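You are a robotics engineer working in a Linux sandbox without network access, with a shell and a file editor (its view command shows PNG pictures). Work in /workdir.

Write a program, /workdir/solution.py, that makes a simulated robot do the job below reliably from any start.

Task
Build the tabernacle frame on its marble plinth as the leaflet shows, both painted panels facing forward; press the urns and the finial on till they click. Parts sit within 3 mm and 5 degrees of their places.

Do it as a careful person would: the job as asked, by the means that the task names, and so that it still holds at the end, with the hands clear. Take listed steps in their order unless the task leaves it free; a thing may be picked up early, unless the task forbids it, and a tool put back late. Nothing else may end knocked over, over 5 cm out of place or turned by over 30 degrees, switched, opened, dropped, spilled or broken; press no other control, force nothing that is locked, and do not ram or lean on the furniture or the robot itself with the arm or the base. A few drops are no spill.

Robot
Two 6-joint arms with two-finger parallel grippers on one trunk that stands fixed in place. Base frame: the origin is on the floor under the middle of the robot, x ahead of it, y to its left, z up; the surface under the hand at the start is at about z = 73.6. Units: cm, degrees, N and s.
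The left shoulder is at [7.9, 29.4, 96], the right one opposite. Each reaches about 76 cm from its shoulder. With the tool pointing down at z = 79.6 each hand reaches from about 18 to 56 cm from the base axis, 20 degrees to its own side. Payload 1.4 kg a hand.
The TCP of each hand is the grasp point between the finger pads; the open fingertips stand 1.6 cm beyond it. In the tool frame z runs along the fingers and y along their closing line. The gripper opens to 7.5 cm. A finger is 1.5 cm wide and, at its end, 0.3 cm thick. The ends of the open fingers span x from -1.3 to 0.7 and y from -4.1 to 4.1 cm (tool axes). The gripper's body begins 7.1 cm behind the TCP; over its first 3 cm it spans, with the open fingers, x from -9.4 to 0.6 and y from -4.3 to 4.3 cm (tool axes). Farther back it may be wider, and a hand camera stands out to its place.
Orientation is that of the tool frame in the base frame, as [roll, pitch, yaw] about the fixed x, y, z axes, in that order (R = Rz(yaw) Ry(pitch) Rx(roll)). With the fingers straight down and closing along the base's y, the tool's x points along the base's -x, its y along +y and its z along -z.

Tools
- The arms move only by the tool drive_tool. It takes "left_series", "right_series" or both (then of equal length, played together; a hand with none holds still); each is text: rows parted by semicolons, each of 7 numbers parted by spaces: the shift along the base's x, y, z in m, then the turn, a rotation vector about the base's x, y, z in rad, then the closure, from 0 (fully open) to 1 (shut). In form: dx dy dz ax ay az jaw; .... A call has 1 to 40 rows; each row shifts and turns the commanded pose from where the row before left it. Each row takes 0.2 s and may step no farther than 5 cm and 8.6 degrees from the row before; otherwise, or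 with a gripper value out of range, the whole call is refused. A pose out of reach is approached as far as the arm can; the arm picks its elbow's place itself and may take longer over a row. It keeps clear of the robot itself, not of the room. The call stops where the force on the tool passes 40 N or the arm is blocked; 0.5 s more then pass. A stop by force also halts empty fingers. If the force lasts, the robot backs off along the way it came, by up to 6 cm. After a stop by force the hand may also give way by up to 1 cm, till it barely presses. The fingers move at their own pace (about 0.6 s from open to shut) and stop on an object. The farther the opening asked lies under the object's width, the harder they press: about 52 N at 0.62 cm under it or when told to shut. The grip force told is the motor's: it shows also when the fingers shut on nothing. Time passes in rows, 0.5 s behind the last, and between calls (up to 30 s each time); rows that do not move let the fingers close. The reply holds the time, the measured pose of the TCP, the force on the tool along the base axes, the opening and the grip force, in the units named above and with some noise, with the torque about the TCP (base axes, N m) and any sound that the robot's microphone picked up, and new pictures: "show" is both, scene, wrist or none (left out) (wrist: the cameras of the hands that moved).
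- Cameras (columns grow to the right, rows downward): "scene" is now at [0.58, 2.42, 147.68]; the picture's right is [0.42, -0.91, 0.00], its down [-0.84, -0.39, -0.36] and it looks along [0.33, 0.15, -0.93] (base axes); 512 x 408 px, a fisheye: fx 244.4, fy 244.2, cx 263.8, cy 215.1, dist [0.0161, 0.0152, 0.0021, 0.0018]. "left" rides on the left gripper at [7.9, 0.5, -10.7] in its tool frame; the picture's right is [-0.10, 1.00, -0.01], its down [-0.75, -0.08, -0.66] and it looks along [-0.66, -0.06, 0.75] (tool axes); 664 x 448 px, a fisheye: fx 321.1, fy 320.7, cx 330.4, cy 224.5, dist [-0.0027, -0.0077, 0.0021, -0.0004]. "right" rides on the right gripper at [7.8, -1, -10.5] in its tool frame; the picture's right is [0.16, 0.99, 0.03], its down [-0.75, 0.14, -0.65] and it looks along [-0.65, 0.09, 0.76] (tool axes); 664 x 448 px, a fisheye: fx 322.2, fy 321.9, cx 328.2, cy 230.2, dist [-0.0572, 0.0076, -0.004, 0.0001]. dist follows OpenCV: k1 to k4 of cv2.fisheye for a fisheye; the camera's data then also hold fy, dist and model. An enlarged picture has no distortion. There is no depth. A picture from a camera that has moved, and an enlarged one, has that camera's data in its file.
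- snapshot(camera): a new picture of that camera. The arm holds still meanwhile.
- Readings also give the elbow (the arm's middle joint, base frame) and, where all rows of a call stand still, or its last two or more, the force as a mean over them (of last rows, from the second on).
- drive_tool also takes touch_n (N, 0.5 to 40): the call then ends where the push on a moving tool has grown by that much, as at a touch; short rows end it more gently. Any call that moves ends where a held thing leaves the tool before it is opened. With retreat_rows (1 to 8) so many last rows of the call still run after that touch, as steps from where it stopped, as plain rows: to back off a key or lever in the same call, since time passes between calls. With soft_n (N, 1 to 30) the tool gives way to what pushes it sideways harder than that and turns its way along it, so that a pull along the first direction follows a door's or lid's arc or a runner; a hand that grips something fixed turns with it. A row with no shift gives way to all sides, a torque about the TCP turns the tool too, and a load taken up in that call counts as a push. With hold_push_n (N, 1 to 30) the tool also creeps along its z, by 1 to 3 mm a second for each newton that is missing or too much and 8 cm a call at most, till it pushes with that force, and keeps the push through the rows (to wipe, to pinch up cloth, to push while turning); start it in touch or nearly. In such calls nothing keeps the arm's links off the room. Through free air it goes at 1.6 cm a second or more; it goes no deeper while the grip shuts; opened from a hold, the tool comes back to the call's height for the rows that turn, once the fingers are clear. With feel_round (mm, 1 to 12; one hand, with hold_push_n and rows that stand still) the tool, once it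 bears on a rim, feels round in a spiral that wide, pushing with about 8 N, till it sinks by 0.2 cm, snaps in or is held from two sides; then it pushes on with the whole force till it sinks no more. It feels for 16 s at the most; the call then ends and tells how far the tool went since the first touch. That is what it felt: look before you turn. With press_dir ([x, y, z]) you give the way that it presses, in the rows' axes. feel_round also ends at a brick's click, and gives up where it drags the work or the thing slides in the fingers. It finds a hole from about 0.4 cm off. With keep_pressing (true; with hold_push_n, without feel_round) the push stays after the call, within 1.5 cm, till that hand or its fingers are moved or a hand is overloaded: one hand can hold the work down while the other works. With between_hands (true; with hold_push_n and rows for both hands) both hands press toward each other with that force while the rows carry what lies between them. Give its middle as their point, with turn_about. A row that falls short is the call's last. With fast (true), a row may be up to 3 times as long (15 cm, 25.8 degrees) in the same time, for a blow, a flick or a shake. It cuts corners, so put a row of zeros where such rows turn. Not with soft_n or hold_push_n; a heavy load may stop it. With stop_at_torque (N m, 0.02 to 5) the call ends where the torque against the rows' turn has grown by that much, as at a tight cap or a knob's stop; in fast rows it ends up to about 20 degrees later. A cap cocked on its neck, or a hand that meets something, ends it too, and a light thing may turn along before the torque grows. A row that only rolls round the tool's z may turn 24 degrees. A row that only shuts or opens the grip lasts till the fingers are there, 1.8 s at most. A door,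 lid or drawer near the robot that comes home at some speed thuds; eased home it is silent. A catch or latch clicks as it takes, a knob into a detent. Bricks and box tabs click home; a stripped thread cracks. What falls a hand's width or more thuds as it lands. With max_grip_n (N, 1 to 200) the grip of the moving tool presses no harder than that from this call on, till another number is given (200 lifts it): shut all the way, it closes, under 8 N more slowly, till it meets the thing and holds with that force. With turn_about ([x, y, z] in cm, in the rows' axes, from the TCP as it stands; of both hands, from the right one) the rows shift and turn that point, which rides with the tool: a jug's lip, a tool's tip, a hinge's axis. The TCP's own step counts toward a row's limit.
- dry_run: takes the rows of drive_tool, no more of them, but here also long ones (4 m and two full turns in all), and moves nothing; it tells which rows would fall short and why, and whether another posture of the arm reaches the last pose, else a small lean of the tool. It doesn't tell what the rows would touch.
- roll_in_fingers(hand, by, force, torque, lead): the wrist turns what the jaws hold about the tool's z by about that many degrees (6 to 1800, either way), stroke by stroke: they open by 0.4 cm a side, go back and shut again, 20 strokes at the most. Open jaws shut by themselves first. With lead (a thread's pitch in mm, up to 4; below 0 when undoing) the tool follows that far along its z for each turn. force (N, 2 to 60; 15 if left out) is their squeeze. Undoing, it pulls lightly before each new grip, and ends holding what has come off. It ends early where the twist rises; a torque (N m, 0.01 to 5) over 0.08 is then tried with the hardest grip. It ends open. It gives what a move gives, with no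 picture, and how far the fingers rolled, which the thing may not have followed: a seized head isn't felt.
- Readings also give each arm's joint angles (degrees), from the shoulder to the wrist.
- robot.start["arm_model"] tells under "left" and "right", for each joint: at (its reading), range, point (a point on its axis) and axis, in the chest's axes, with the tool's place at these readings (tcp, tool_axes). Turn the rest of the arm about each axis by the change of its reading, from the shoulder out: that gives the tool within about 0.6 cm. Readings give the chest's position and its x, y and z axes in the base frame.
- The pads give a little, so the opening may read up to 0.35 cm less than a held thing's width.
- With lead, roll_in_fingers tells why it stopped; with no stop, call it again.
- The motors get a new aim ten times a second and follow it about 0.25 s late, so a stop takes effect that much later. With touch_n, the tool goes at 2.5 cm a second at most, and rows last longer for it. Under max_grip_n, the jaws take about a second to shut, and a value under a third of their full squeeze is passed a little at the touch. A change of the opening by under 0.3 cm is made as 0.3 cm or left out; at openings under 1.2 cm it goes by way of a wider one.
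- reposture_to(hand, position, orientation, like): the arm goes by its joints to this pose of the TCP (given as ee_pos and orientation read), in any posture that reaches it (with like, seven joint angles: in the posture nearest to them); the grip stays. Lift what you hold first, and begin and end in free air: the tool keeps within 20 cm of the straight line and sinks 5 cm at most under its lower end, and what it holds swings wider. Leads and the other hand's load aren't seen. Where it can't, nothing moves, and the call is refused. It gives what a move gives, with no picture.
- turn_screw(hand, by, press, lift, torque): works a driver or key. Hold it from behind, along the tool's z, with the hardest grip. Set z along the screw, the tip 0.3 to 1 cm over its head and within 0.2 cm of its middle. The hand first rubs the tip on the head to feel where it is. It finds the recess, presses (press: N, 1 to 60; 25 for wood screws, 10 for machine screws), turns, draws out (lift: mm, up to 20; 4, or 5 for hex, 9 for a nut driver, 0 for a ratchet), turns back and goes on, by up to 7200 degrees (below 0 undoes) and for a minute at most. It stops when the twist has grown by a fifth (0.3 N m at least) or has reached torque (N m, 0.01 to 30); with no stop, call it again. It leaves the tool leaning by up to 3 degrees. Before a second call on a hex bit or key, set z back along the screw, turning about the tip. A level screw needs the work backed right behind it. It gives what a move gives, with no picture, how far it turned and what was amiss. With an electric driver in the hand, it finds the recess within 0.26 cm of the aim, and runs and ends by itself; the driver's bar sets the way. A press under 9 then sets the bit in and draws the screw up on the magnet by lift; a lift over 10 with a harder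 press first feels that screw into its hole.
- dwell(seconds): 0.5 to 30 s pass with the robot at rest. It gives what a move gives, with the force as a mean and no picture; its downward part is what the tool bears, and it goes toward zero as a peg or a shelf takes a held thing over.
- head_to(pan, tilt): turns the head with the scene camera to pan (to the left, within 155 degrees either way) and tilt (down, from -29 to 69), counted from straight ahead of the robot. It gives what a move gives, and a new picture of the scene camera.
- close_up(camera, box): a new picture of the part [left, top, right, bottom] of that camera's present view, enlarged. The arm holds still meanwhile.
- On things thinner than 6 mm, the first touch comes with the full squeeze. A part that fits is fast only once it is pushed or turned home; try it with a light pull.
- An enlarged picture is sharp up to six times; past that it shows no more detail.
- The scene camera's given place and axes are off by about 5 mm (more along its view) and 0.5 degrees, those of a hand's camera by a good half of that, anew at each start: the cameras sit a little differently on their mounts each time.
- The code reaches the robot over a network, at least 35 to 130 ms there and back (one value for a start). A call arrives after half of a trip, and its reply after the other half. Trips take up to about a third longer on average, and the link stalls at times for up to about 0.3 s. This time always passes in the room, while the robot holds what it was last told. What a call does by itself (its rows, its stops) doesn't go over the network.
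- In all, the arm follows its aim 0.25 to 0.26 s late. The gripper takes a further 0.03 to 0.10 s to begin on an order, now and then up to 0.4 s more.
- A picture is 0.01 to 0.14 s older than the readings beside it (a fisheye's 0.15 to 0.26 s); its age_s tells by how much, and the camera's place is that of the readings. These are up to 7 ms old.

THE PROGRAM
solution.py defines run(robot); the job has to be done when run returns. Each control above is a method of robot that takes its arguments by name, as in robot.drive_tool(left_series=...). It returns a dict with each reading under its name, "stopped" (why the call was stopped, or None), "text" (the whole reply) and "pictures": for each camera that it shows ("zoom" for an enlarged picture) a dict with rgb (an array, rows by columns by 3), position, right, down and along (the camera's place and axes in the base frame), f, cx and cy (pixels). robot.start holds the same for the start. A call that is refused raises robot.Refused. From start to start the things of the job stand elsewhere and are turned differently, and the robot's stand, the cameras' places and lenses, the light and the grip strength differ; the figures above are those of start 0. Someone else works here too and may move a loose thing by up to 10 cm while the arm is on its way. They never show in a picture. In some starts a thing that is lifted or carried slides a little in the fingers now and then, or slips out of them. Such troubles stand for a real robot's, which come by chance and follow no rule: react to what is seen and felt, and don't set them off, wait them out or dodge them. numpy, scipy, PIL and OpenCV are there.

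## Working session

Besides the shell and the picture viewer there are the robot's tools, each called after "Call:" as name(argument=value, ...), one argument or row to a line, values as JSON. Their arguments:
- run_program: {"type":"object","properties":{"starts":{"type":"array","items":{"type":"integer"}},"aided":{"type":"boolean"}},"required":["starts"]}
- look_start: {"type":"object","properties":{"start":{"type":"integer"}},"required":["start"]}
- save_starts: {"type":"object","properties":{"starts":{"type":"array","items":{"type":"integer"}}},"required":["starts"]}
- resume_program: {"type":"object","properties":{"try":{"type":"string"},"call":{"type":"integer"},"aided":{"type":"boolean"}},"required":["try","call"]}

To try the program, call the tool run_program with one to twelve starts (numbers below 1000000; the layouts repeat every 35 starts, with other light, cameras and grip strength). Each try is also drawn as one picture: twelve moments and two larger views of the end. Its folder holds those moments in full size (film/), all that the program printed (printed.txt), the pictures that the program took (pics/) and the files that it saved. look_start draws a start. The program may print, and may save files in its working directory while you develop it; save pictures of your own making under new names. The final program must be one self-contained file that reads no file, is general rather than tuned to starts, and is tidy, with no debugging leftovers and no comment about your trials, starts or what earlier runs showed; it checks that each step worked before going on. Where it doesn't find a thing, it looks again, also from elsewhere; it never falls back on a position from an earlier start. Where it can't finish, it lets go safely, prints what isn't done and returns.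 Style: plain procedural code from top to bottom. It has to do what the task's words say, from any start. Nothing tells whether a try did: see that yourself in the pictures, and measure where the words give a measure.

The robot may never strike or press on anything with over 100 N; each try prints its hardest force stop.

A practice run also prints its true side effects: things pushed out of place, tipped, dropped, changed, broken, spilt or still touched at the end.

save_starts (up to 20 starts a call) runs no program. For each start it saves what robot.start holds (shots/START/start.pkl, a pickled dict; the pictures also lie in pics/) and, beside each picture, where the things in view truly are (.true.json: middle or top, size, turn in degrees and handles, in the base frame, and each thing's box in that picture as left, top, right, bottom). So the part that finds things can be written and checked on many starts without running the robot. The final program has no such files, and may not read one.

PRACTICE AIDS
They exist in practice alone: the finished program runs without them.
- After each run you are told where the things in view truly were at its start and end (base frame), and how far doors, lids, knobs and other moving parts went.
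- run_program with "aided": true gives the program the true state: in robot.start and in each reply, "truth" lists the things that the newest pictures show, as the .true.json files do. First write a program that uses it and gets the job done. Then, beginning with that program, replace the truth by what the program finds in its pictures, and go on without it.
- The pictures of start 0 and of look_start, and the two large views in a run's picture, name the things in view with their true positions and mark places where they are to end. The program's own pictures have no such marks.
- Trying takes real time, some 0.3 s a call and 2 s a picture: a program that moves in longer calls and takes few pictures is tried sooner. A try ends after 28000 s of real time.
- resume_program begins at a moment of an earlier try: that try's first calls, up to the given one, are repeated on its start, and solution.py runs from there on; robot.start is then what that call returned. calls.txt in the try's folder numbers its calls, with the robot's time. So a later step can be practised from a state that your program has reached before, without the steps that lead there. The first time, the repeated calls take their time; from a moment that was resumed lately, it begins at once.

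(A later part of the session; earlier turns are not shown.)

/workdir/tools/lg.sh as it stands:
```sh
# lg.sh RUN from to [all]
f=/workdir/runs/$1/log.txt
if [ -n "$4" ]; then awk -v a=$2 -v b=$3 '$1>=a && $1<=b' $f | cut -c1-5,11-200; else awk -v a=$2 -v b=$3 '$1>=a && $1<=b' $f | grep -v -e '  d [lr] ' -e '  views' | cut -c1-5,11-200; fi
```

Call:
run_program(
  starts=[38,79,84,52,60,61,67,62],
  aided=true,
)

```text
start 38: the program ran to its end; ended at 261 s after 146 calls; force stops 0; side effects: none; picture: runs/035_start38/film.png
truly, at the start (base frame, cm): marble plinth middle [48.9, -3.2, 76.4], turned 67.0 degrees; blue pedestal middle [34.5, -9.4, 77.3], turned 120.0 degrees; column base middle [60.6, -15.7, 76.1], turned -152.0 degrees; red column middle [53.9, -25.8, 80.5], turned 53.0 degrees; column capital middle [51.2, -19.7, 75.7], turned 94.0 degrees; blue pedestal middle [34.2, -21.1, 77.3], turned -168.0 degrees; column base middle [38.7, -21.7, 76.1], turned -82.0 degrees; red column middle [57.6, -30.9, 80.5], turned 50.0 degrees; column capital middle [36.6, -35.0, 75.7], turned 173.0 degrees; blue apron panel middle [61.4, 0.9, 76.6], turned 93.0 degrees; gilt sill middle [36.9, 34.2, 75.5], turned 98.0 degrees; landscape panel middle [63.0, -29.7, 81.2], turned 136.0 degrees; blue frieze middle [44.6, 28.3, 76.9], turned 105.0 degrees; gilt cornice middle [51.6, 28.4, 75.7], turned -72.0 degrees; gilt pediment middle [63.6, 27.4, 77.0], turned 67.0 degrees; gilt urn middle [36.1, -1.9, 76.0], turned -79.0 degrees
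truly, at the end (base frame, cm): marble plinth middle [48.9, -3.2, 76.4], turned 67.0 degrees; blue pedestal middle [34.5, -9.4, 77.3], turned 120.0 degrees; column base middle [60.6, -15.7, 76.1], turned -152.0 degrees; red column middle [53.9, -25.8, 80.5], turned 53.0 degrees; column capital middle [51.1, -19.7, 75.7], turned 94.0 degrees; blue pedestal middle [34.2, -21.1, 77.3], turned -168.0 degrees; column base middle [38.7, -21.7, 76.1], turned -82.0 degrees; red column middle [57.6, -30.9, 80.5], turned 50.0 degrees; column capital middle [36.6, -35.0, 75.7], turned 173.0 degrees; blue apron panel middle [59.5, 0.8, 76.0], turned 91.0 degrees; gilt sill middle [36.9, 34.2, 75.5], turned 98.0 degrees; landscape panel middle [63.0, -29.7, 81.2], turned 136.0 degrees; blue frieze middle [44.6, 28.3, 76.9], turned 105.0 degrees; gilt cornice middle [51.6, 28.4, 75.7], turned -72.0 degrees; gilt pediment middle [63.6, 27.4, 77.0], turned 67.0 degrees; gilt urn middle [36.1, -1.9, 76.0], turned -79.0 degrees

start 79: the program ran to its end; ended at 1381 s after 749 calls; force stops 0; side effects: none; picture: runs/035_start79/film.png
truly, at the start (base frame, cm): marble plinth middle [44.2, 8.5, 75.7], turned -168.0 degrees; blue pedestal middle [43.4, -7.3, 76.5], turned 152.0 degrees; column base middle [64.3, -8.0, 75.4], turned -128.0 degrees; red column middle [56.3, -15.1, 79.6], turned -116.0 degrees; column capital middle [32.7, -12.2, 74.1], turned 17.0 degrees; blue pedestal middle [45.8, -33.8, 76.5], turned -15.0 degrees; column base middle [38.9, -35.8, 75.4], turned 169.0 degrees; red column middle [55.6, -20.0, 79.6], turned -172.0 degrees; column capital middle [50.8, -9.0, 75.0], turned 76.0 degrees; blue apron panel middle [62.7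, 12.0, 75.9], turned 93.0 degrees; gilt sill middle [38.0, 28.8, 74.8], turned 102.0 degrees; landscape panel middle [65.8, -19.7, 80.3], turned -37.0 degrees; blue frieze middle [47.9, 44.3, 76.1], turned -85.0 degrees; gilt cornice middle [56.4, 37.5, 75.1], turned 81.0 degrees; gilt pediment middle [68.3, 42.3, 76.3], turned -139.0 degrees; gilt urn middle [40.4, -25.1, 75.3], turned -18.0 degrees
truly, at the end (base frame, cm): marble plinth middle [44.3, 8.5, 75.7], turned -168.0 degrees; column base middle [37.5, 7.0, 81.1], turned -51.0 degrees; red column middle [37.5, 7.0, 86.9], turned -47.0 degrees; gilt sill middle [44.3, 8.5, 79.4], turned -168.0 degrees; gilt cornice middle [44.4, 8.5, 94.3], turned 13.0 degrees; gilt pediment middle [44.3, 8.5, 96.5], turned -167.0 degrees; gilt urn middle [51.9, 10.1, 96.1], turned 91.0 degrees; gilt urn middle [36.8, 6.8, 96.1], turned 177.0 degrees; red finial middle [44.3, 8.5, 99.2], turned 160.0 degrees

start 84: the program ran to its end; ended at 1453 s after 768 calls; force stops 0; side effects: none; picture: runs/035_start84/film.png
truly, at the start (base frame, cm): marble plinth middle [41.8, 19.5, 76.7], turned -50.0 degrees; blue pedestal middle [35.4, 35.4, 77.6], turned 94.0 degrees; column base middle [28.5, 21.6, 76.4], turned 40.0 degrees; red column middle [47.2, 0.6, 80.8], turned 126.0 degrees; column capital middle [41.7, -21.7, 75.9], turned 72.0 degrees; blue pedestal middle [32.8, -10.5, 77.6], turned -126.0 degrees; column base middle [32.4, -21.6, 76.4], turned 96.0 degrees; red column middle [47.6, -5.0, 80.8], turned 71.0 degrees; column capital middle [34.2, 6.8, 75.9], turned -61.0 degrees; blue apron panel middle [55.0, 25.8, 76.9], turned 92.0 degrees; gilt sill middle [32.5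, 51.6, 75.7], turned 90.0 degrees; landscape panel middle [57.7, -6.5, 81.5], turned 147.0 degrees; blue frieze middle [38.5, 54.1, 77.1], turned 88.0 degrees; gilt cornice middle [46.7, 53.4, 76.0], turned 86.0 degrees; gilt pediment middle [57.4, 58.2, 77.3], turned 120.0 degrees; gilt urn middle [46.3, 5.6, 76.3], turned 79.0 degrees
truly, at the end (base frame, cm): marble plinth middle [41.8, 19.5, 76.7], turned -50.0 degrees; column base middle [37.3, 25.1, 82.3], turned 157.0 degrees; red column middle [37.3, 25.1, 88.3], turned 142.0 degrees; column base middle [46.5, 14.0, 82.3], turned 142.0 degrees; red column middle [46.5, 14.0, 88.3], turned 52.0 degrees; gilt sill middle [41.9, 19.5, 80.5], turned -50.0 degrees; landscape panel middle [41.9, 19.5, 86.7], turned -50.0 degrees; blue frieze middle [42.0, 19.5, 95.0], turned -51.0 degrees; gilt cornice middle [41.9, 19.4, 96.0], turned -51.0 degrees; gilt pediment middle [41.9, 19.4, 98.3], turned 129.0 degrees; gilt urn middle [47.0, 13.3, 97.8], turned 160.0 degrees; gilt urn middle [36.9, 25.7, 97.8], turned -96.0 degrees; red finial middle [41.9, 19.4, 101.0], turned -36.0 degrees

start 52: the program ran to its end; ended at 1444 s after 754 calls; force stops 0; side effects: none; picture: runs/035_start52/film.png
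truly, at the start (base frame, cm): marble plinth middle [46.4, -1.3, 76.5], turned -64.0 degrees; blue pedestal middle [32.2, -34.1, 77.4], turned 23.0 degrees; column base middle [54.6, -40.4, 76.1], turned -53.0 degrees; red column middle [49.8, -22.4, 80.7], turned -108.0 degrees; column capital middle [40.9, -38.9, 75.7], turned 83.0 degrees; blue pedestal middle [64.5, -22.9, 77.4], turned 85.0 degrees; column base middle [55.7, 16.8, 76.1], turned 28.0 degrees; red column middle [48.8, -28.7, 80.7], turned 19.0 degrees; column capital middle [48.9, -17.9, 75.7], turned -37.0 degrees; blue apron panel middle [58.0, 2.2, 76.6], turned 72.0 degrees; gilt sill middle [36.2, 35.1, 75.5], turned -91.0 degrees; landscape panel middle [59.0, -30.1, 81.4], turned 47.0 degrees; blue frieze middle [64.0, 38.1, 76.9], turned -46.0 degrees; gilt cornice middle [31.9, 5.1, 75.8], turned -85.0 degrees; gilt pediment middle [48.6, 40.1, 77.1], turned -85.0 degrees; gilt urn middle [40.7, -30.0, 76.1], turned -172.0 degrees
truly, at the end (base frame, cm): marble plinth middle [46.4, -1.3, 76.5], turned -64.0 degrees; blue pedestal middle [43.1, 5.4, 79.3], turned -63.0 degrees; column base middle [49.7, -8.0, 82.2], turned -17.0 degrees; red column middle [49.7, -7.9, 88.4], turned -90.0 degrees; column capital middle [43.2, 5.4, 92.5], turned 118.0 degrees; column base middle [43.1, 5.4, 82.2], turned 95.0 degrees; red column middle [43.1, 5.4, 88.4], turned -9.0 degrees; gilt sill middle [46.4, -1.3, 80.4], turned 116.0 degrees; landscape panel middle [46.3, -1.2, 86.7], turned -64.0 degrees; blue frieze middle [46.5, -1.3, 95.3], turned -64.0 degrees; gilt cornice middle [46.5, -1.3, 96.3], turned -64.0 degrees; gilt pediment middle [46.5, -1.3, 98.7], turned 116.0 degrees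; gilt urn middle [50.1, -8.7, 98.2], turned -139.0 degrees; gilt urn middle [42.8, 6.1, 98.2], turned 103.0 degrees; red finial middle [46.5, -1.3, 101.5], turned -137.0 degrees

start 60: the program ran to its end; ended at 1593 s after 816 calls; force stops 0; side effects: none; picture: runs/035_start60/film.png
truly, at the start (base frame, cm): marble plinth middle [49.2, 8.4, 76.7], turned -113.0 degrees; blue pedestal middle [58.8, -19.9, 77.6], turned -9.0 degrees; column base middle [49.6, -35.0, 76.4], turned 53.0 degrees; red column middle [45.6, -18.9, 80.7], turned -49.0 degrees; column capital middle [39.6, 9.3, 75.9], turned 165.0 degrees; blue pedestal middle [38.9, -1.9, 77.6], turned 118.0 degrees; column base middle [29.3, -22.6, 76.4], turned 10.0 degrees; red column middle [46.3, -24.4, 80.7], turned 81.0 degrees; column capital middle [59.5, -33.0, 75.9], turned 161.0 degrees; blue apron panel middle [58.5, 5.6, 76.9], turned 83.0 degrees; gilt sill middle [54.9, 34.2, 75.7], turned -94.0 degrees; landscape panel middle [54.0, -26.6, 81.4], turned -24.0 degrees; blue frieze middle [46.8, 32.8, 77.1], turned 84.0 degrees; gilt cornice middle [36.3, 36.0, 76.0], turned 71.0 degrees; gilt pediment middle [66.5, 35.2, 77.3], turned -68.0 degrees; gilt urn middle [28.3, -30.2, 76.3], turned -83.0 degrees
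truly, at the end (base frame, cm): marble plinth middle [49.2, 8.4, 76.7], turned -113.0 degrees; column base middle [46.4, 1.9, 82.2], turned 97.0 degrees; red column middle [52.1, 15.0, 88.1], turned -10.0 degrees; column base middle [52.1, 14.9, 82.2], turned 56.0 degrees; red column middle [46.4, 1.9, 88.1], turned 126.0 degrees; gilt sill middle [49.3, 8.4, 80.5], turned 67.0 degrees; landscape panel middle [49.3, 8.4, 86.5], turned -113.0 degrees; blue frieze middle [49.2, 8.5, 94.8], turned 67.0 degrees; gilt cornice middle [49.2, 8.4, 95.8], turned 67.0 degrees; gilt pediment middle [49.2, 8.4, 98.0], turned -113.0 degrees; gilt urn middle [52.4, 15.7, 97.6], turned 96.0 degrees; gilt urn middle [46.1, 1.2, 97.6], turned -144.0 degrees; red finial middle [49.2, 8.4, 100.7], turned -117.0 degrees

start 61: the program ran to its end; ended at 1640 s after 843 calls; force stops 0; side effects: none; picture: runs/035_start61/film.png
truly, at the start (base frame, cm): marble plinth middle [46.1, 19.2, 76.8], turned -83.0 degrees; blue pedestal middle [38.9, 6.8, 77.6], turned -46.0 degrees; column base middle [26.5, -22.1, 76.4], turned -160.0 degrees; red column middle [47.5, -4.3, 80.8], turned 104.0 degrees; column capital middle [36.6, 18.4, 76.0], turned 173.0 degrees; blue pedestal middle [42.6, 3.0, 77.6], turned 46.0 degrees; red column middle [46.6, -10.5, 80.8], turned 39.0 degrees; column capital middle [41.1, -22.0, 76.0], turned 167.0 degrees; blue apron panel middle [57.8, 19.2, 76.9], turned 85.0 degrees; gilt sill middle [55.3, 45.7, 75.8], turned -96.0 degrees; landscape panel middle [55.5, -11.9, 81.4], turned 85.0 degrees; blue frieze middle [44.4, 46.1, 77.2], turned 82.0 degrees; gilt cornice middle [38.4, 51.9, 76.1], turned 87.0 degrees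; gilt pediment middle [61.8, 47.8, 77.4], turned -110.0 degrees; gilt urn middle [51.5, -9.6, 76.4], turned 137.0 degrees; gilt urn middle [50.4, 6.1, 76.4], turned 103.0 degrees
truly, at the end (base frame, cm): marble plinth middle [46.1, 19.2, 76.8], turned -83.0 degrees; column base middle [45.3, 26.2, 82.3], turned -90.0 degrees; red column middle [45.3, 26.2, 88.1], turned 134.0 degrees; column capital middle [45.4, 26.2, 92.0], turned -174.0 degrees; red column middle [47.0, 12.1, 88.1], turned 54.0 degrees; gilt sill middle [46.1, 19.2, 80.5], turned 97.0 degrees; landscape panel middle [46.2, 19.2, 86.5], turned -83.0 degrees; blue frieze middle [46.1, 19.1, 94.7], turned -84.0 degrees; gilt cornice middle [46.1, 19.0, 95.7], turned -84.0 degrees; gilt pediment middle [46.2, 19.0, 97.9], turned 96.0 degrees; gilt urn middle [47.0, 11.3, 97.5], turned -115.0 degrees; gilt urn middle [45.3, 26.9, 97.5], turned 97.0 degrees; red finial middle [46.2, 19.0, 100.6], turned 173.0 degrees

start 67: the program ran to its end; ended at 1369 s after 676 calls; force stops 0; side effects: none; picture: runs/035_start67/film.png
truly, at the start (base frame, cm): marble plinth middle [46.8, -5.0, 76.5], turned -87.0 degrees; blue pedestal middle [34.3, -46.4, 77.4], turned 100.0 degrees; column base middle [37.4, -21.9, 76.2], turned 120.0 degrees; red column middle [45.7, -31.3, 80.5], turned 86.0 degrees; column capital middle [28.6, -29.9, 75.8], turned 98.0 degrees; blue pedestal middle [52.9, -42.7, 77.4], turned -44.0 degrees; column base middle [37.2, -1.8, 76.2], turned 160.0 degrees; red column middle [44.1, -38.3, 80.5], turned -140.0 degrees; column capital middle [54.9, -19.6, 75.8], turned 94.0 degrees; blue apron panel middle [54.3, -2.4, 76.7], turned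 74.0 degrees; gilt sill middle [32.1, 7.8, 75.6], turned -99.0 degrees; landscape panel middle [52.8, -36.7, 81.2], turned 156.0 degrees; blue frieze middle [37.5, 32.4, 76.9], turned -117.0 degrees; gilt cornice middle [50.6, 31.8, 75.9], turned -148.0 degrees; gilt pediment middle [61.2, 27.0, 77.1], turned -90.0 degrees; gilt urn middle [32.5, -8.1, 76.1], turned -124.0 degrees
truly, at the end (base frame, cm): marble plinth middle [46.8, -5.0, 76.5], turned -87.0 degrees; blue pedestal middle [46.5, 2.0, 79.2], turned -87.0 degrees; red column middle [47.2, -12.0, 87.8], turned -92.0 degrees; column capital middle [46.6, 2.0, 91.7], turned 94.0 degrees; column base middle [46.6, 2.0, 82.0], turned 19.0 degrees; red column middle [46.6, 2.0, 87.8], turned -128.0 degrees; column capital middle [47.2, -12.1, 91.7], turned -176.0 degrees; gilt sill middle [46.9, -5.0, 80.3], turned -87.0 degrees; landscape panel middle [46.9, -5.1, 86.2], turned -87.0 degrees; blue frieze middle [46.9, -5.0, 94.3], turned 92.0 degrees; gilt cornice middle [46.9, -4.9, 95.3], turned 92.0 degrees; gilt pediment middle [46.9, -4.9, 97.5], turned -88.0 degrees; gilt urn middle [46.6, 2.8, 97.1], turned 80.0 degrees; gilt urn middle [47.2, -12.7, 97.1], turned -147.0 degrees; red finial middle [46.9, -4.9, 100.2], turned 134.0 degrees

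start 62: the program ran to its end; ended at 847 s after 437 calls; force stops 0; side effects: none; picture: runs/035_start62/film.png
truly, at the start (base frame, cm): marble plinth middle [46.9, 13.5, 76.5], turned -71.0 degrees; blue pedestal middle [34.5, 4.3, 77.3], turned 2.0 degrees; column base middle [30.0, 3.4, 75.7], turned -58.0 degrees; red column middle [54.2, -10.2, 80.5], turned 149.0 degrees; column capital middle [38.4, 27.6, 75.7], turned -35.0 degrees; column base middle [31.7, -21.7, 75.8], turned -175.0 degrees; red column middle [52.4, -16.7, 80.5], turned 172.0 degrees; column capital middle [57.1, -29.6, 75.7], turned 152.0 degrees; blue apron panel middle [58.9, 15.0, 76.6], turned 93.0 degrees; gilt sill middle [30.7, 38.3, 75.5], turned 91.0 degrees; landscape panel middle [61.2, -16.1, 81.1], turned -86.0 degrees; blue frieze middle [41.9, 41.1, 76.9], turned 92.0 degrees; gilt cornice middle [51.0, 39.0, 75.8], turned -95.0 degrees; gilt pediment middle [61.6, 49.0, 77.1], turned 92.0 degrees; gilt urn middle [38.4, -25.1, 76.0], turned -19.0 degrees; gilt urn middle [68.3, -15.6, 76.0], turned -91.0 degrees
truly, at the end (base frame, cm): marble plinth middle [40.6, 16.1, 76.5], turned -77.0 degrees; blue pedestal middle [39.0, 22.9, 79.2], turned -77.0 degrees; column base middle [42.3, 9.2, 82.0], turned 167.0 degrees; red column middle [39.1, 22.9, 87.8], turned 172.0 degrees; column capital middle [33.7, 31.0, 75.7], turned -41.0 degrees; blue pedestal middle [42.3, 9.2, 79.2], turned -167.0 degrees; column base middle [39.0, 22.9, 82.0], turned 38.0 degrees; red column middle [42.3, 9.1, 87.8], turned -175.0 degrees; column capital middle [46.4, -27.8, 75.7], turned 146.0 degrees; gilt sill middle [40.7, 16.0, 80.2], turned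 -76.0 degrees; landscape panel middle [36.0, 1.9, 80.0], turned -179.0 degrees; blue frieze middle [38.5, 44.1, 76.9], turned 86.0 degrees; gilt cornice middle [47.4, 41.1, 75.8], turned -101.0 degrees; gilt pediment middle [59.0, 49.9, 77.1], turned 86.0 degrees; gilt urn middle [28.3, -21.4, 76.0], turned -24.0 degrees; gilt urn middle [58.9, -15.0, 76.0], turned -97.0 degrees
```

```bash
cd /workdir && python tools/sum.py 035 2>&1 | head -120
```

```text
035_start38: {12 miss } +apron/r
   [55 Setback: the right hand is held up] {65 miss } +apron/l
   [78 Setback: the left hand is held up] {88 miss } +apron/r
   [101 Setback: the right arm was stopped in row 6 (right hand): the held thing left the tool; the commanded pose ] {116 miss }
   [118 Setback: no hand can bring the apron to its seat] {128 miss }
   [128 Setback: no hand can bring the apron to its seat] {137 miss }
   [137 Setback: no hand can bring the apron to its seat] {146 miss }
   [146 Setback: no hand can bring the apron to its seat]
   [146 Not done: the apron is not in place; the pedestal is not in place; the pedestal is not in place; the sill i] 
  END 146  237s open [('apron', 0, 1.4, 0.6), ('pedestal', -7.5, 2, 1.2), ('pedestal', 7.5, 2, 1.2), ('si
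035_start52: {12 miss } +finia/r +apron/r apron/l pedes/r~ pedes/rp~ sill/l base/l
   [227 Setback: the grip on the base no longer suits its seat] {251 miss } base/l base/r colum/r colum/r +lands/r(389 m0.63 s0.0) lands/l capit/r* capit/r friez/l corni/l~ pedim/l +finia/r finia/r <633 snap> P6 +urn/r urn/l <701 snap> P15 urn/r <739 snap> P12 {754 miss }
   [754 The frame is built.] 
  END 754 1429s open []
035_start60: {12 miss } +finia/l apron/l pedes/l pedes/rp sill/l(175 m0.97 s0.4) base/l base/r colum/l colum/r +lands/r lands/l <348 None ["left hand out of reach, approached as far as the ar> capit/l capit/r +friez/l friez/r corni/r pedim/lp finia/l(570 m0.94 s0.5)***~*****~*~***
   [638 Setback: the finial does not go onto its seat] {661 miss } finia/r <703 snap> P9 urn/l <754 snap> P18 urn/r~ <801 snap> P18 {816 miss }
   [816 The frame is built.] 
  END 816 1994s open []
035_start61: {12 miss base} {48 miss base} {50 miss } apron/l pedes/l pedes/l~*~ sill/l base/l base/rp
   [228 Setback: the fingers missed the base] {244 miss } base/rp {247 miss base}
   [247 Setback: a part is not where it was] {257 miss base} {259 miss } base/rp
   [262 Setback: the right arm cannot reach that far] {273 miss } base/rp
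   [275 Setback: the right arm cannot reach that far] {285 miss } base/rp
   [287 Setback: the right arm cannot reach that far] {297 miss } base/rp
   [312 Setback: the grip on the base no longer suits its seat] {338 miss } base/l colum/l colum/l +lands/r lands/l capit/l capit/r friez/l corni/l pedim/l <639 None ['left hand out of reach, approached as far as the ar> finia/l <693 snap> P15 +urn/r urn/l** <781 snap> P12 urn/r <828 snap> P18 {843 miss }
   [843 The frame is built.] 
  END 843 1672s open []
035_start62: {12 miss urn} {50 miss urn} {52 miss } apron/l(72 m0.99 s0.3) pedes/l pedes/rp sill/l base/l base/l~*~*~* colum/l colum/r +lands/r(346 m0.52 s0.6)(349 m0.23 s0.0)
   [353 Setback: the right hand is held up](357 m0.08 s0.0)(361 m0.19 s0.0)
   [364 Setback: the right hand is held up](369 m0.21 s0.0)(371 m0.41 s0.1)
   [381 Setback: the landscape did not stay where it was put] {392 miss }
   [394 Setback: the painted side of the landscape is not clear] {404 miss }
   [406 Setback: the painted side of the landscape is not clear] {416 miss }
   [418 Setback: the painted side of the landscape is not clear] {428 miss } lands/l {433 miss }
   [436 Setback: the painted side of the landscape is not clear]
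   [437 Not done: the landscape is not in place; the capital is not in place; the capital is not in place; the frie] 
  END 437  765s open [('landscape', 0, 5.4, 0.8), ('capital', -7.5, 17, 2.5), ('capital', 7.5, 17, 2.5),
035_start67: {12 miss } +apron/r apron/l pedes/r~*~(128 m0.94 s0.4)*~ pedes/rp sill/r base/l base/r colum/r colum/r lands/r capit/l(372 m0.67 s0.0)~ capit/r friez/l corni/l pedim/l +finia/l(518 m0.89 s0.3) finia/l*~ <569 snap> P15 urn/l <619 snap> P18 urn/r <661 snap> P18 {676 miss }
   [676 The frame is built.] 
  END 676 1401s open []
035_start79: {12 miss landscape} {49 miss landscape} {51 miss } apron/l pedes/l~ pedes/r~*~*~ sill/l(183 m0.95 s0.3) base/r base/r~ colum/r colum/r +lands/r lands/l capit/l capit/l* friez/l corni/l
   [502 Setback: the left arm was stopped in row 5 (left hand): the held thing left the tool; the commanded pose is] {517 miss } corni/l pedim/l~ finia/r(596 m0.59 s0.1) <626 snap> P15 +urn/r {634 miss } urn/l** <691 snap> P18 urn/r <734 snap> P21 {749 miss }
   [749 The frame is built.] 
  END 749 1454s open []
035_start84: {12 miss } apron/l pedes/l pedes/l~ sill/l
   [150 Setback: the left arm was stopped in row 11 (left hand): the held thing left the tool; the commanded pose i] {165 miss } +friez/l {167 miss sill}
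   [167 Setback: a part is not where it was] {177 miss } sill/l base/l base/l colum/l colum/l +lands/r lands/l*** capit/l capit/l~* friez/l corni/l pedim/lp +finia/l finia/l(613 m0.89 s0.4) <641 snap> P18 urn/r~ <688 snap> P15 +urn/r urn/l <753 snap> P15 {768 miss }
   [768 The frame is built.] 
  END 768 1484s open []
```

```bash
cd /workdir && cat runs/035_start38/printed.txt | head -40; echo ------; cat runs/035_start62/printed.txt | head -40
```

```text
------
```

View /workdir/runs/035_start38/film.png

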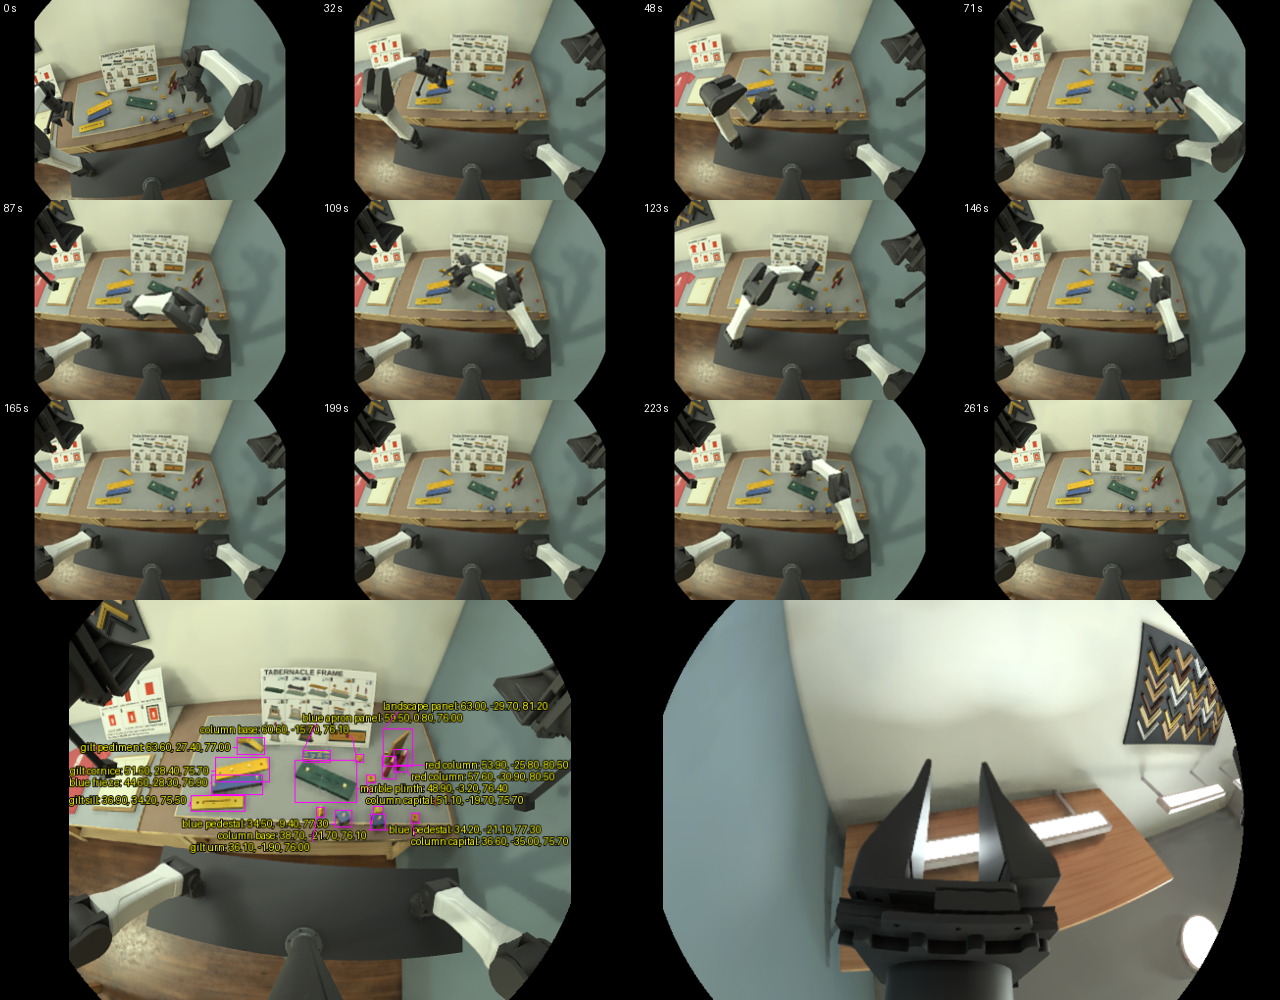

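```bash
cd /workdir/tools && bash lg.sh 035_start38 36 104 all | cut -c1-260
```

```text
  36    look right [-35.   4. 160. -23.  36.  59.] m0.84 d0.30 a0.39
  37        d r F 28 [10.22 52.57 -0.75] miss [ 0.13 -0.04  0.66] 0.6 [-5. -5.  1.] [42. 65. 51. 20. 57. 84.] 
  38    look right [42. 65. 51. 20. 57. 85.] m0.95 d0.53 a0.28
  39        d r F 29 [-17.45 -45.94  47.77] miss [-0.27  0.01 -0.31] 0.6 [0. 2. 1.] [ 17. -37.  77.  49.  91.   0.] 
  39  dump apron
  40        d l F 27 [ 27.38 -24.87 -51.82] miss [0.01 0.2  0.19] 0.5 [-5.  7. -1.] [ 41.  52.  73.  16. 123.  14.] 
  41    look left [ 41.  52.  73.  16. 123.  14.] m0.90 d0.12 a0.23
  42        d l F 27 [-27.26  24.9   52.06] miss [ 0.07 -0.35 -0.01] 0.4 [1. 2. 1.] [ 18. -35.  75.  49.  92.   0.] 
  42  == apron 26 right False w0.8 tilt 33 30
  43        d r F 32 [ 32.67  23.29 -53.4 ] miss [ 0.11 -0.05  0.01] 0.7 [-5. -2. -0.] [ 18.  66.  51.  37.  65. 100.] 
  44    look right [ 18.  67.  51.  38.  65. 100.] m0.96 d0.19 a0.06
  45        d r F 8 [ 0.76  2.29 -3.35] miss [0.07 0.04 0.27] 0.2 [-5. -2.  1.] [ 20.  75.  41.  38.  66. 103.] 
  46    look right [ 20.  75.  41.  38.  66. 102.] m0.96 d0.33 a0.32
  47        d r F 4 [ 0.24  0.37 -0.56] miss [ 0.05  0.04 -0.06] 0.2 [-7. -3.  1.] [ 21.  78.  36.  39.  66. 102.] 
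  48        d r F 3 [0. 0. 0.] miss [-0.04 -0.07 -0.51] 1.6 [-1. -0.  0.] [ 21.  79.  36.  40.  66. 103.] 
  49        d r F 7 [-0.   -0.01  3.5 ] miss [ 0.13 -0.09 -3.06] 1.5 [ 1.  2. -8.] [ 21.  78.  35.  41.  67. 104.] 
  50        d r F 7 [-0.13  0.09  3.06] miss [ 0.13 -0.32 -2.71] 3.4 [ -1.   3. -13.] [ 21.  79.  33.  44.  69. 104.] 
  51        d r F 9 [ 0.21 -0.45 -5.78] miss [-0.06 -0.05 -0.31] 3.8 [ 3.  2. -1.] [ 20.  79.  35.  41.  65. 103.] 
  52        d r F 4 [ 0. -0.  0.] miss [-0.01  0.   -0.  ] 0.0 [-4. -1.  0.] [ 20.  79.  35.  41.  65. 103.] 
  53        d r F 3 [0. 0. 0.] miss [-0.09  0.09  0.16] 0.9 [ 2.  1. -1.] [ 20.  78.  36.  40.  65. 102.] 
  54        d r F 3 [0. 0. 0.] miss [-0.09  0.   -0.08] 0.3 [ 5.  2. -1.] [ 20.  78.  37.  40.  65. 102.] 
  55        d r F 12 [-0.82 -1.87  4.04] miss [ 0.08  0.15 -0.13] 0.6 [ 7.  2. -1.] [ 19.  69.  47.  40.  64. 100.] 
  55  >> Setback: the right hand is held up
  56        d r F 32 [-32.73 -23.91  53.44] miss [ 0.19 -0.01  0.32] 0.6 [-1.  0.  0.] [ 17. -34.  73.  51.  91.  -0.] 
  65    find [] [] missing []
  65  dump apron
  65  == apron 21 left False w0.8 tilt 46 45
  66        d l F 29 [ 33.32 -19.51 -54.86] miss [0.04 0.16 0.55] 0.8 [-3.  1.  0.] [ 18.  63.  54.  32.  52. -62.] 
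  67    look left [ 18.  63.  54.  33.  52. -62.] m0.85 d0.15 a0.17
  68        d l F 8 [ 0.8  -2.95 -3.25] miss [-0.04  0.12 -0.31] 0.6 [-9.  4.  1.] [ 21.  72.  43.  32.  53. -59.] 
  69    look left [ 21.  72.  43.  33.  53. -59.] m0.84 d0.18 a0.25
  70        d l F 4 [-0.02 -0.56  0.1 ] miss [ 0.02  0.06 -0.07] 0.2 [1. 0. 0.] [ 21.  73.  43.  33.  54. -58.] 
  71        d l F 3 [0. 0. 0.] miss [-0.43 -0.03 -0.05] 1.9 [-4.  2.  1.] [ 22.  73.  42.  34.  54. -57.] 
  72        d l F 7 [-0.    0.03  3.5 ] miss [ 0.02  0.01 -3.25] 0.8 [-6.  1. -8.] [ 22.  73.  40.  36.  54. -57.] 
  73        d l F 7 [-0.02 -0.01  3.25] miss [ 0.06  0.21 -3.02] 1.4 [ -5.  -0. -14.] [ 22.  74.  39.  38.  55. -58.] 
  74        d l F 10 [ 0.08  0.28 -6.27] miss [ 0.01  0.03 -0.33] 1.5 [ 9. -3.  1.] [ 21.  72.  44.  33.  54. -58.] 
  75        d l F 4 [-0. -0.  0.] miss [-0.01 -0.01  0.01] 0.1 [ 6. -2.  2.] [ 21.  72.  43.  33.  54. -58.] 
  76        d l F 3 [0. 0. 0.] miss [ 0.04 -0.06  0.17] 0.1 [-1.  0. -0.] [ 21.  72.  43.  34.  54. -58.] 
  77        d l F 3 [0. 0. 0.] miss [-0.03  0.04 -0.06] 0.0 [ 3. -1.  0.] [ 21.  72.  43.  33.  54. -58.] 
  78        d l F 12 [-0.89  2.49  3.74] miss [ 0.37 -0.21 -0.24] 1.5 [ 7. -3. -1.] [ 19.  63.  53.  33.  52. -60.] 
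  78  >> Setback: the left hand is held up
  79        d l F 29 [-33.31  20.54  54.13] miss [0.01 0.01 0.44] 0.3 [ 1. -0. -0.] [ 15. -34.  73.  51.  89.  -0.] 
  88    find [] [] missing []
  88  dump apron
  88  == apron 24 right False w0.8 tilt 44 40
  89        d r F 30 [ 33.31  23.29 -54.49] miss [-0.03 -0.26  0.77] 0.4 [-0. -1.  1.] [ 23.  59.  61.  25.  58. -73.] 
  90    look right [ 23.  59.  61.  25.  58. -73.] m0.90 d0.12 a0.38
  91        d r F 4 [ 0.1   0.28 -0.61] miss [-0.19 -0.11 -0.35] 0.5 [-5. -2.  0.] [ 23.  61.  60.  25.  58. -74.] 
  92        d r F 7 [ 0.96  2.92 -2.53] miss [0.16 0.37 0.35] 0.4 [ 1. -0.  0.] [ 26.  69.  49.  25.  59. -71.] 
  93        d r F 4 [-0.16 -0.37 -0.35] miss [-0.28 -0.07 -0.78] 0.4 [ 7.  3. -1.] [ 26.  69.  52.  23.  59. -71.] 
  94        d r F 4 [0.28 0.07 0.78] miss [-0.07 -0.02 -0.04] 0.3 [-5. -2.  0.] [ 26.  69.  50.  24.  59. -71.] 
  95    look right [ 26.  69.  50.  25.  59. -71.] m0.91 d0.19 a0.16
  96        d r F 4 [ 0.35  0.25 -0.28] miss [ 0.18 -0.2   0.49] 0.5 [-4. -2.  1.] [ 26.  69.  49.  24.  60. -70.] 
  97        d r F 4 [-0.18  0.2  -0.49] miss [0.1  0.04 0.19] 0.3 [-1. -1.  1.] [ 26.  70.  49.  24.  60. -70.] 
  98        d r F 4 [-0.1  -0.04 -0.19] miss [ 0.05  0.   -0.11] 0.2 [ 5.  2. -0.] [ 26.  70.  49.  23.  60. -70.] 
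  99        d r F 3 [0. 0. 0.] miss [-0.6   0.04 -0.26] 2.2 [-4. -2.  1.] [ 26.  70.  48.  26.  59. -69.] 
 100        d r F 7 [ 0.   -0.02  3.5 ] miss [ 0.05 -0.28 -2.65] 1.6 [-4. -1. -4.] [ 26.  70.  46.  29.  61. -70.] 
 101     ! stopped in row 6 (right hand): the held thing left the tool; the commanded pose is now the measured one ['stopped in row 6 (right hand): the held thing left the tool; the commanded pos
 101        d r F 6 [-0.05  0.28  2.65] miss [0.31 0.23 1.95] 1.7 [ 2.  1. -0.] [ 26.  66.  46.  31.  59. -69.] 
 101  >> Setback: the right arm was stopped in row 6 (right hand): the held thing left the tool; the commanded pose is now the measured one
 102        d r F 4 [-0. -0.  0.] miss [0.   0.   0.01] 0.1 [-0.  0. -0.] [ 26.  66.  46.  31.  59. -69.] 
 103        d r F 4 [0. 0. 0.] miss [-0. -0. -0.] 0.0 [ 0. -0.  0.] [ 26.  66.  46.  31.  59. -69.] 
 104        d r F 3 [0. 0. 0.] miss [ 0.01 -0.01  0.  ] 0.0 [-0. -0.  0.] [ 26.  66.  46.  31.  59. -69.] 
```

```bash
cd /workdir/tools && python tr.py 035_start38 apron 0 120 | cut -c1-200; cat lg.sh pics.py tr.py
```

```text
41 [([61.4, 0.9, 76.6], 93.0, 0)]
44 [([61.4, 0.9, 76.6], 93.0, 0)]
46 [([61.4, 0.9, 76.6], 93.0, 0)]
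67 [([61.5, 0.9, 76.6], 93.0, 0)]
69 [([61.5, 0.9, 76.6], 93.0, 0)]
90 [([61.4, 0.9, 76.6], 93.0, 0)]
95 [([61.4, 0.9, 76.6], 93.0, 0)]
118 [([59.5, 0.8, 76.0], 91.0, 112)]
# lg.sh RUN from to [all]
f=/workdir/runs/$1/log.txt
if [ -n "$4" ]; then awk -v a=$2 -v b=$3 '$1>=a && $1<=b' $f | cut -c1-5,11-200; else awk -v a=$2 -v b=$3 '$1>=a && $1<=b' $f | grep -v -e '  d [lr] ' -e '  views' | cut -c1-5,11-200; fi
# pics.py RUN_startS call... : raw pictures side by side
from dev import *
run=sys.argv[1];ims=[]
for c in sys.argv[2:]:
    p=pic_at(run,int(c));im=p['rgb'][...,::-1]
    if p.get('dist'): im=im[::-1,::-1]
    if im.shape[0]>450: im=cv2.resize(im,None,fx=448/im.shape[0],fy=448/im.shape[0],interpolation=cv2.INTER_AREA)
    ims.append(label(im,c))
sheet(ims,min(len(ims),int(os.environ.get('C',2))))
# tr.py RUN_startS name a b : truth of a thing at each look, with the believed pose of the held part
from dev import *
run,name,a,b=sys.argv[1:5]
for f in sorted(glob.glob('/workdir/runs/%s/k*.pkl'%run)):
    c=int(f[-8:-4])
    if int(a)<=c<=int(b):
        w,t,_=pickle.load(open(f,'rb'))
        print(c,[(x['centre'],x['yaw'],x['tilt']) for x in t or [] if name in x['name']])
```

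```bash
cd /workdir/tools && python pics.py 035_start38 41 44 46 69 95 118
```

```text
(no output)
```

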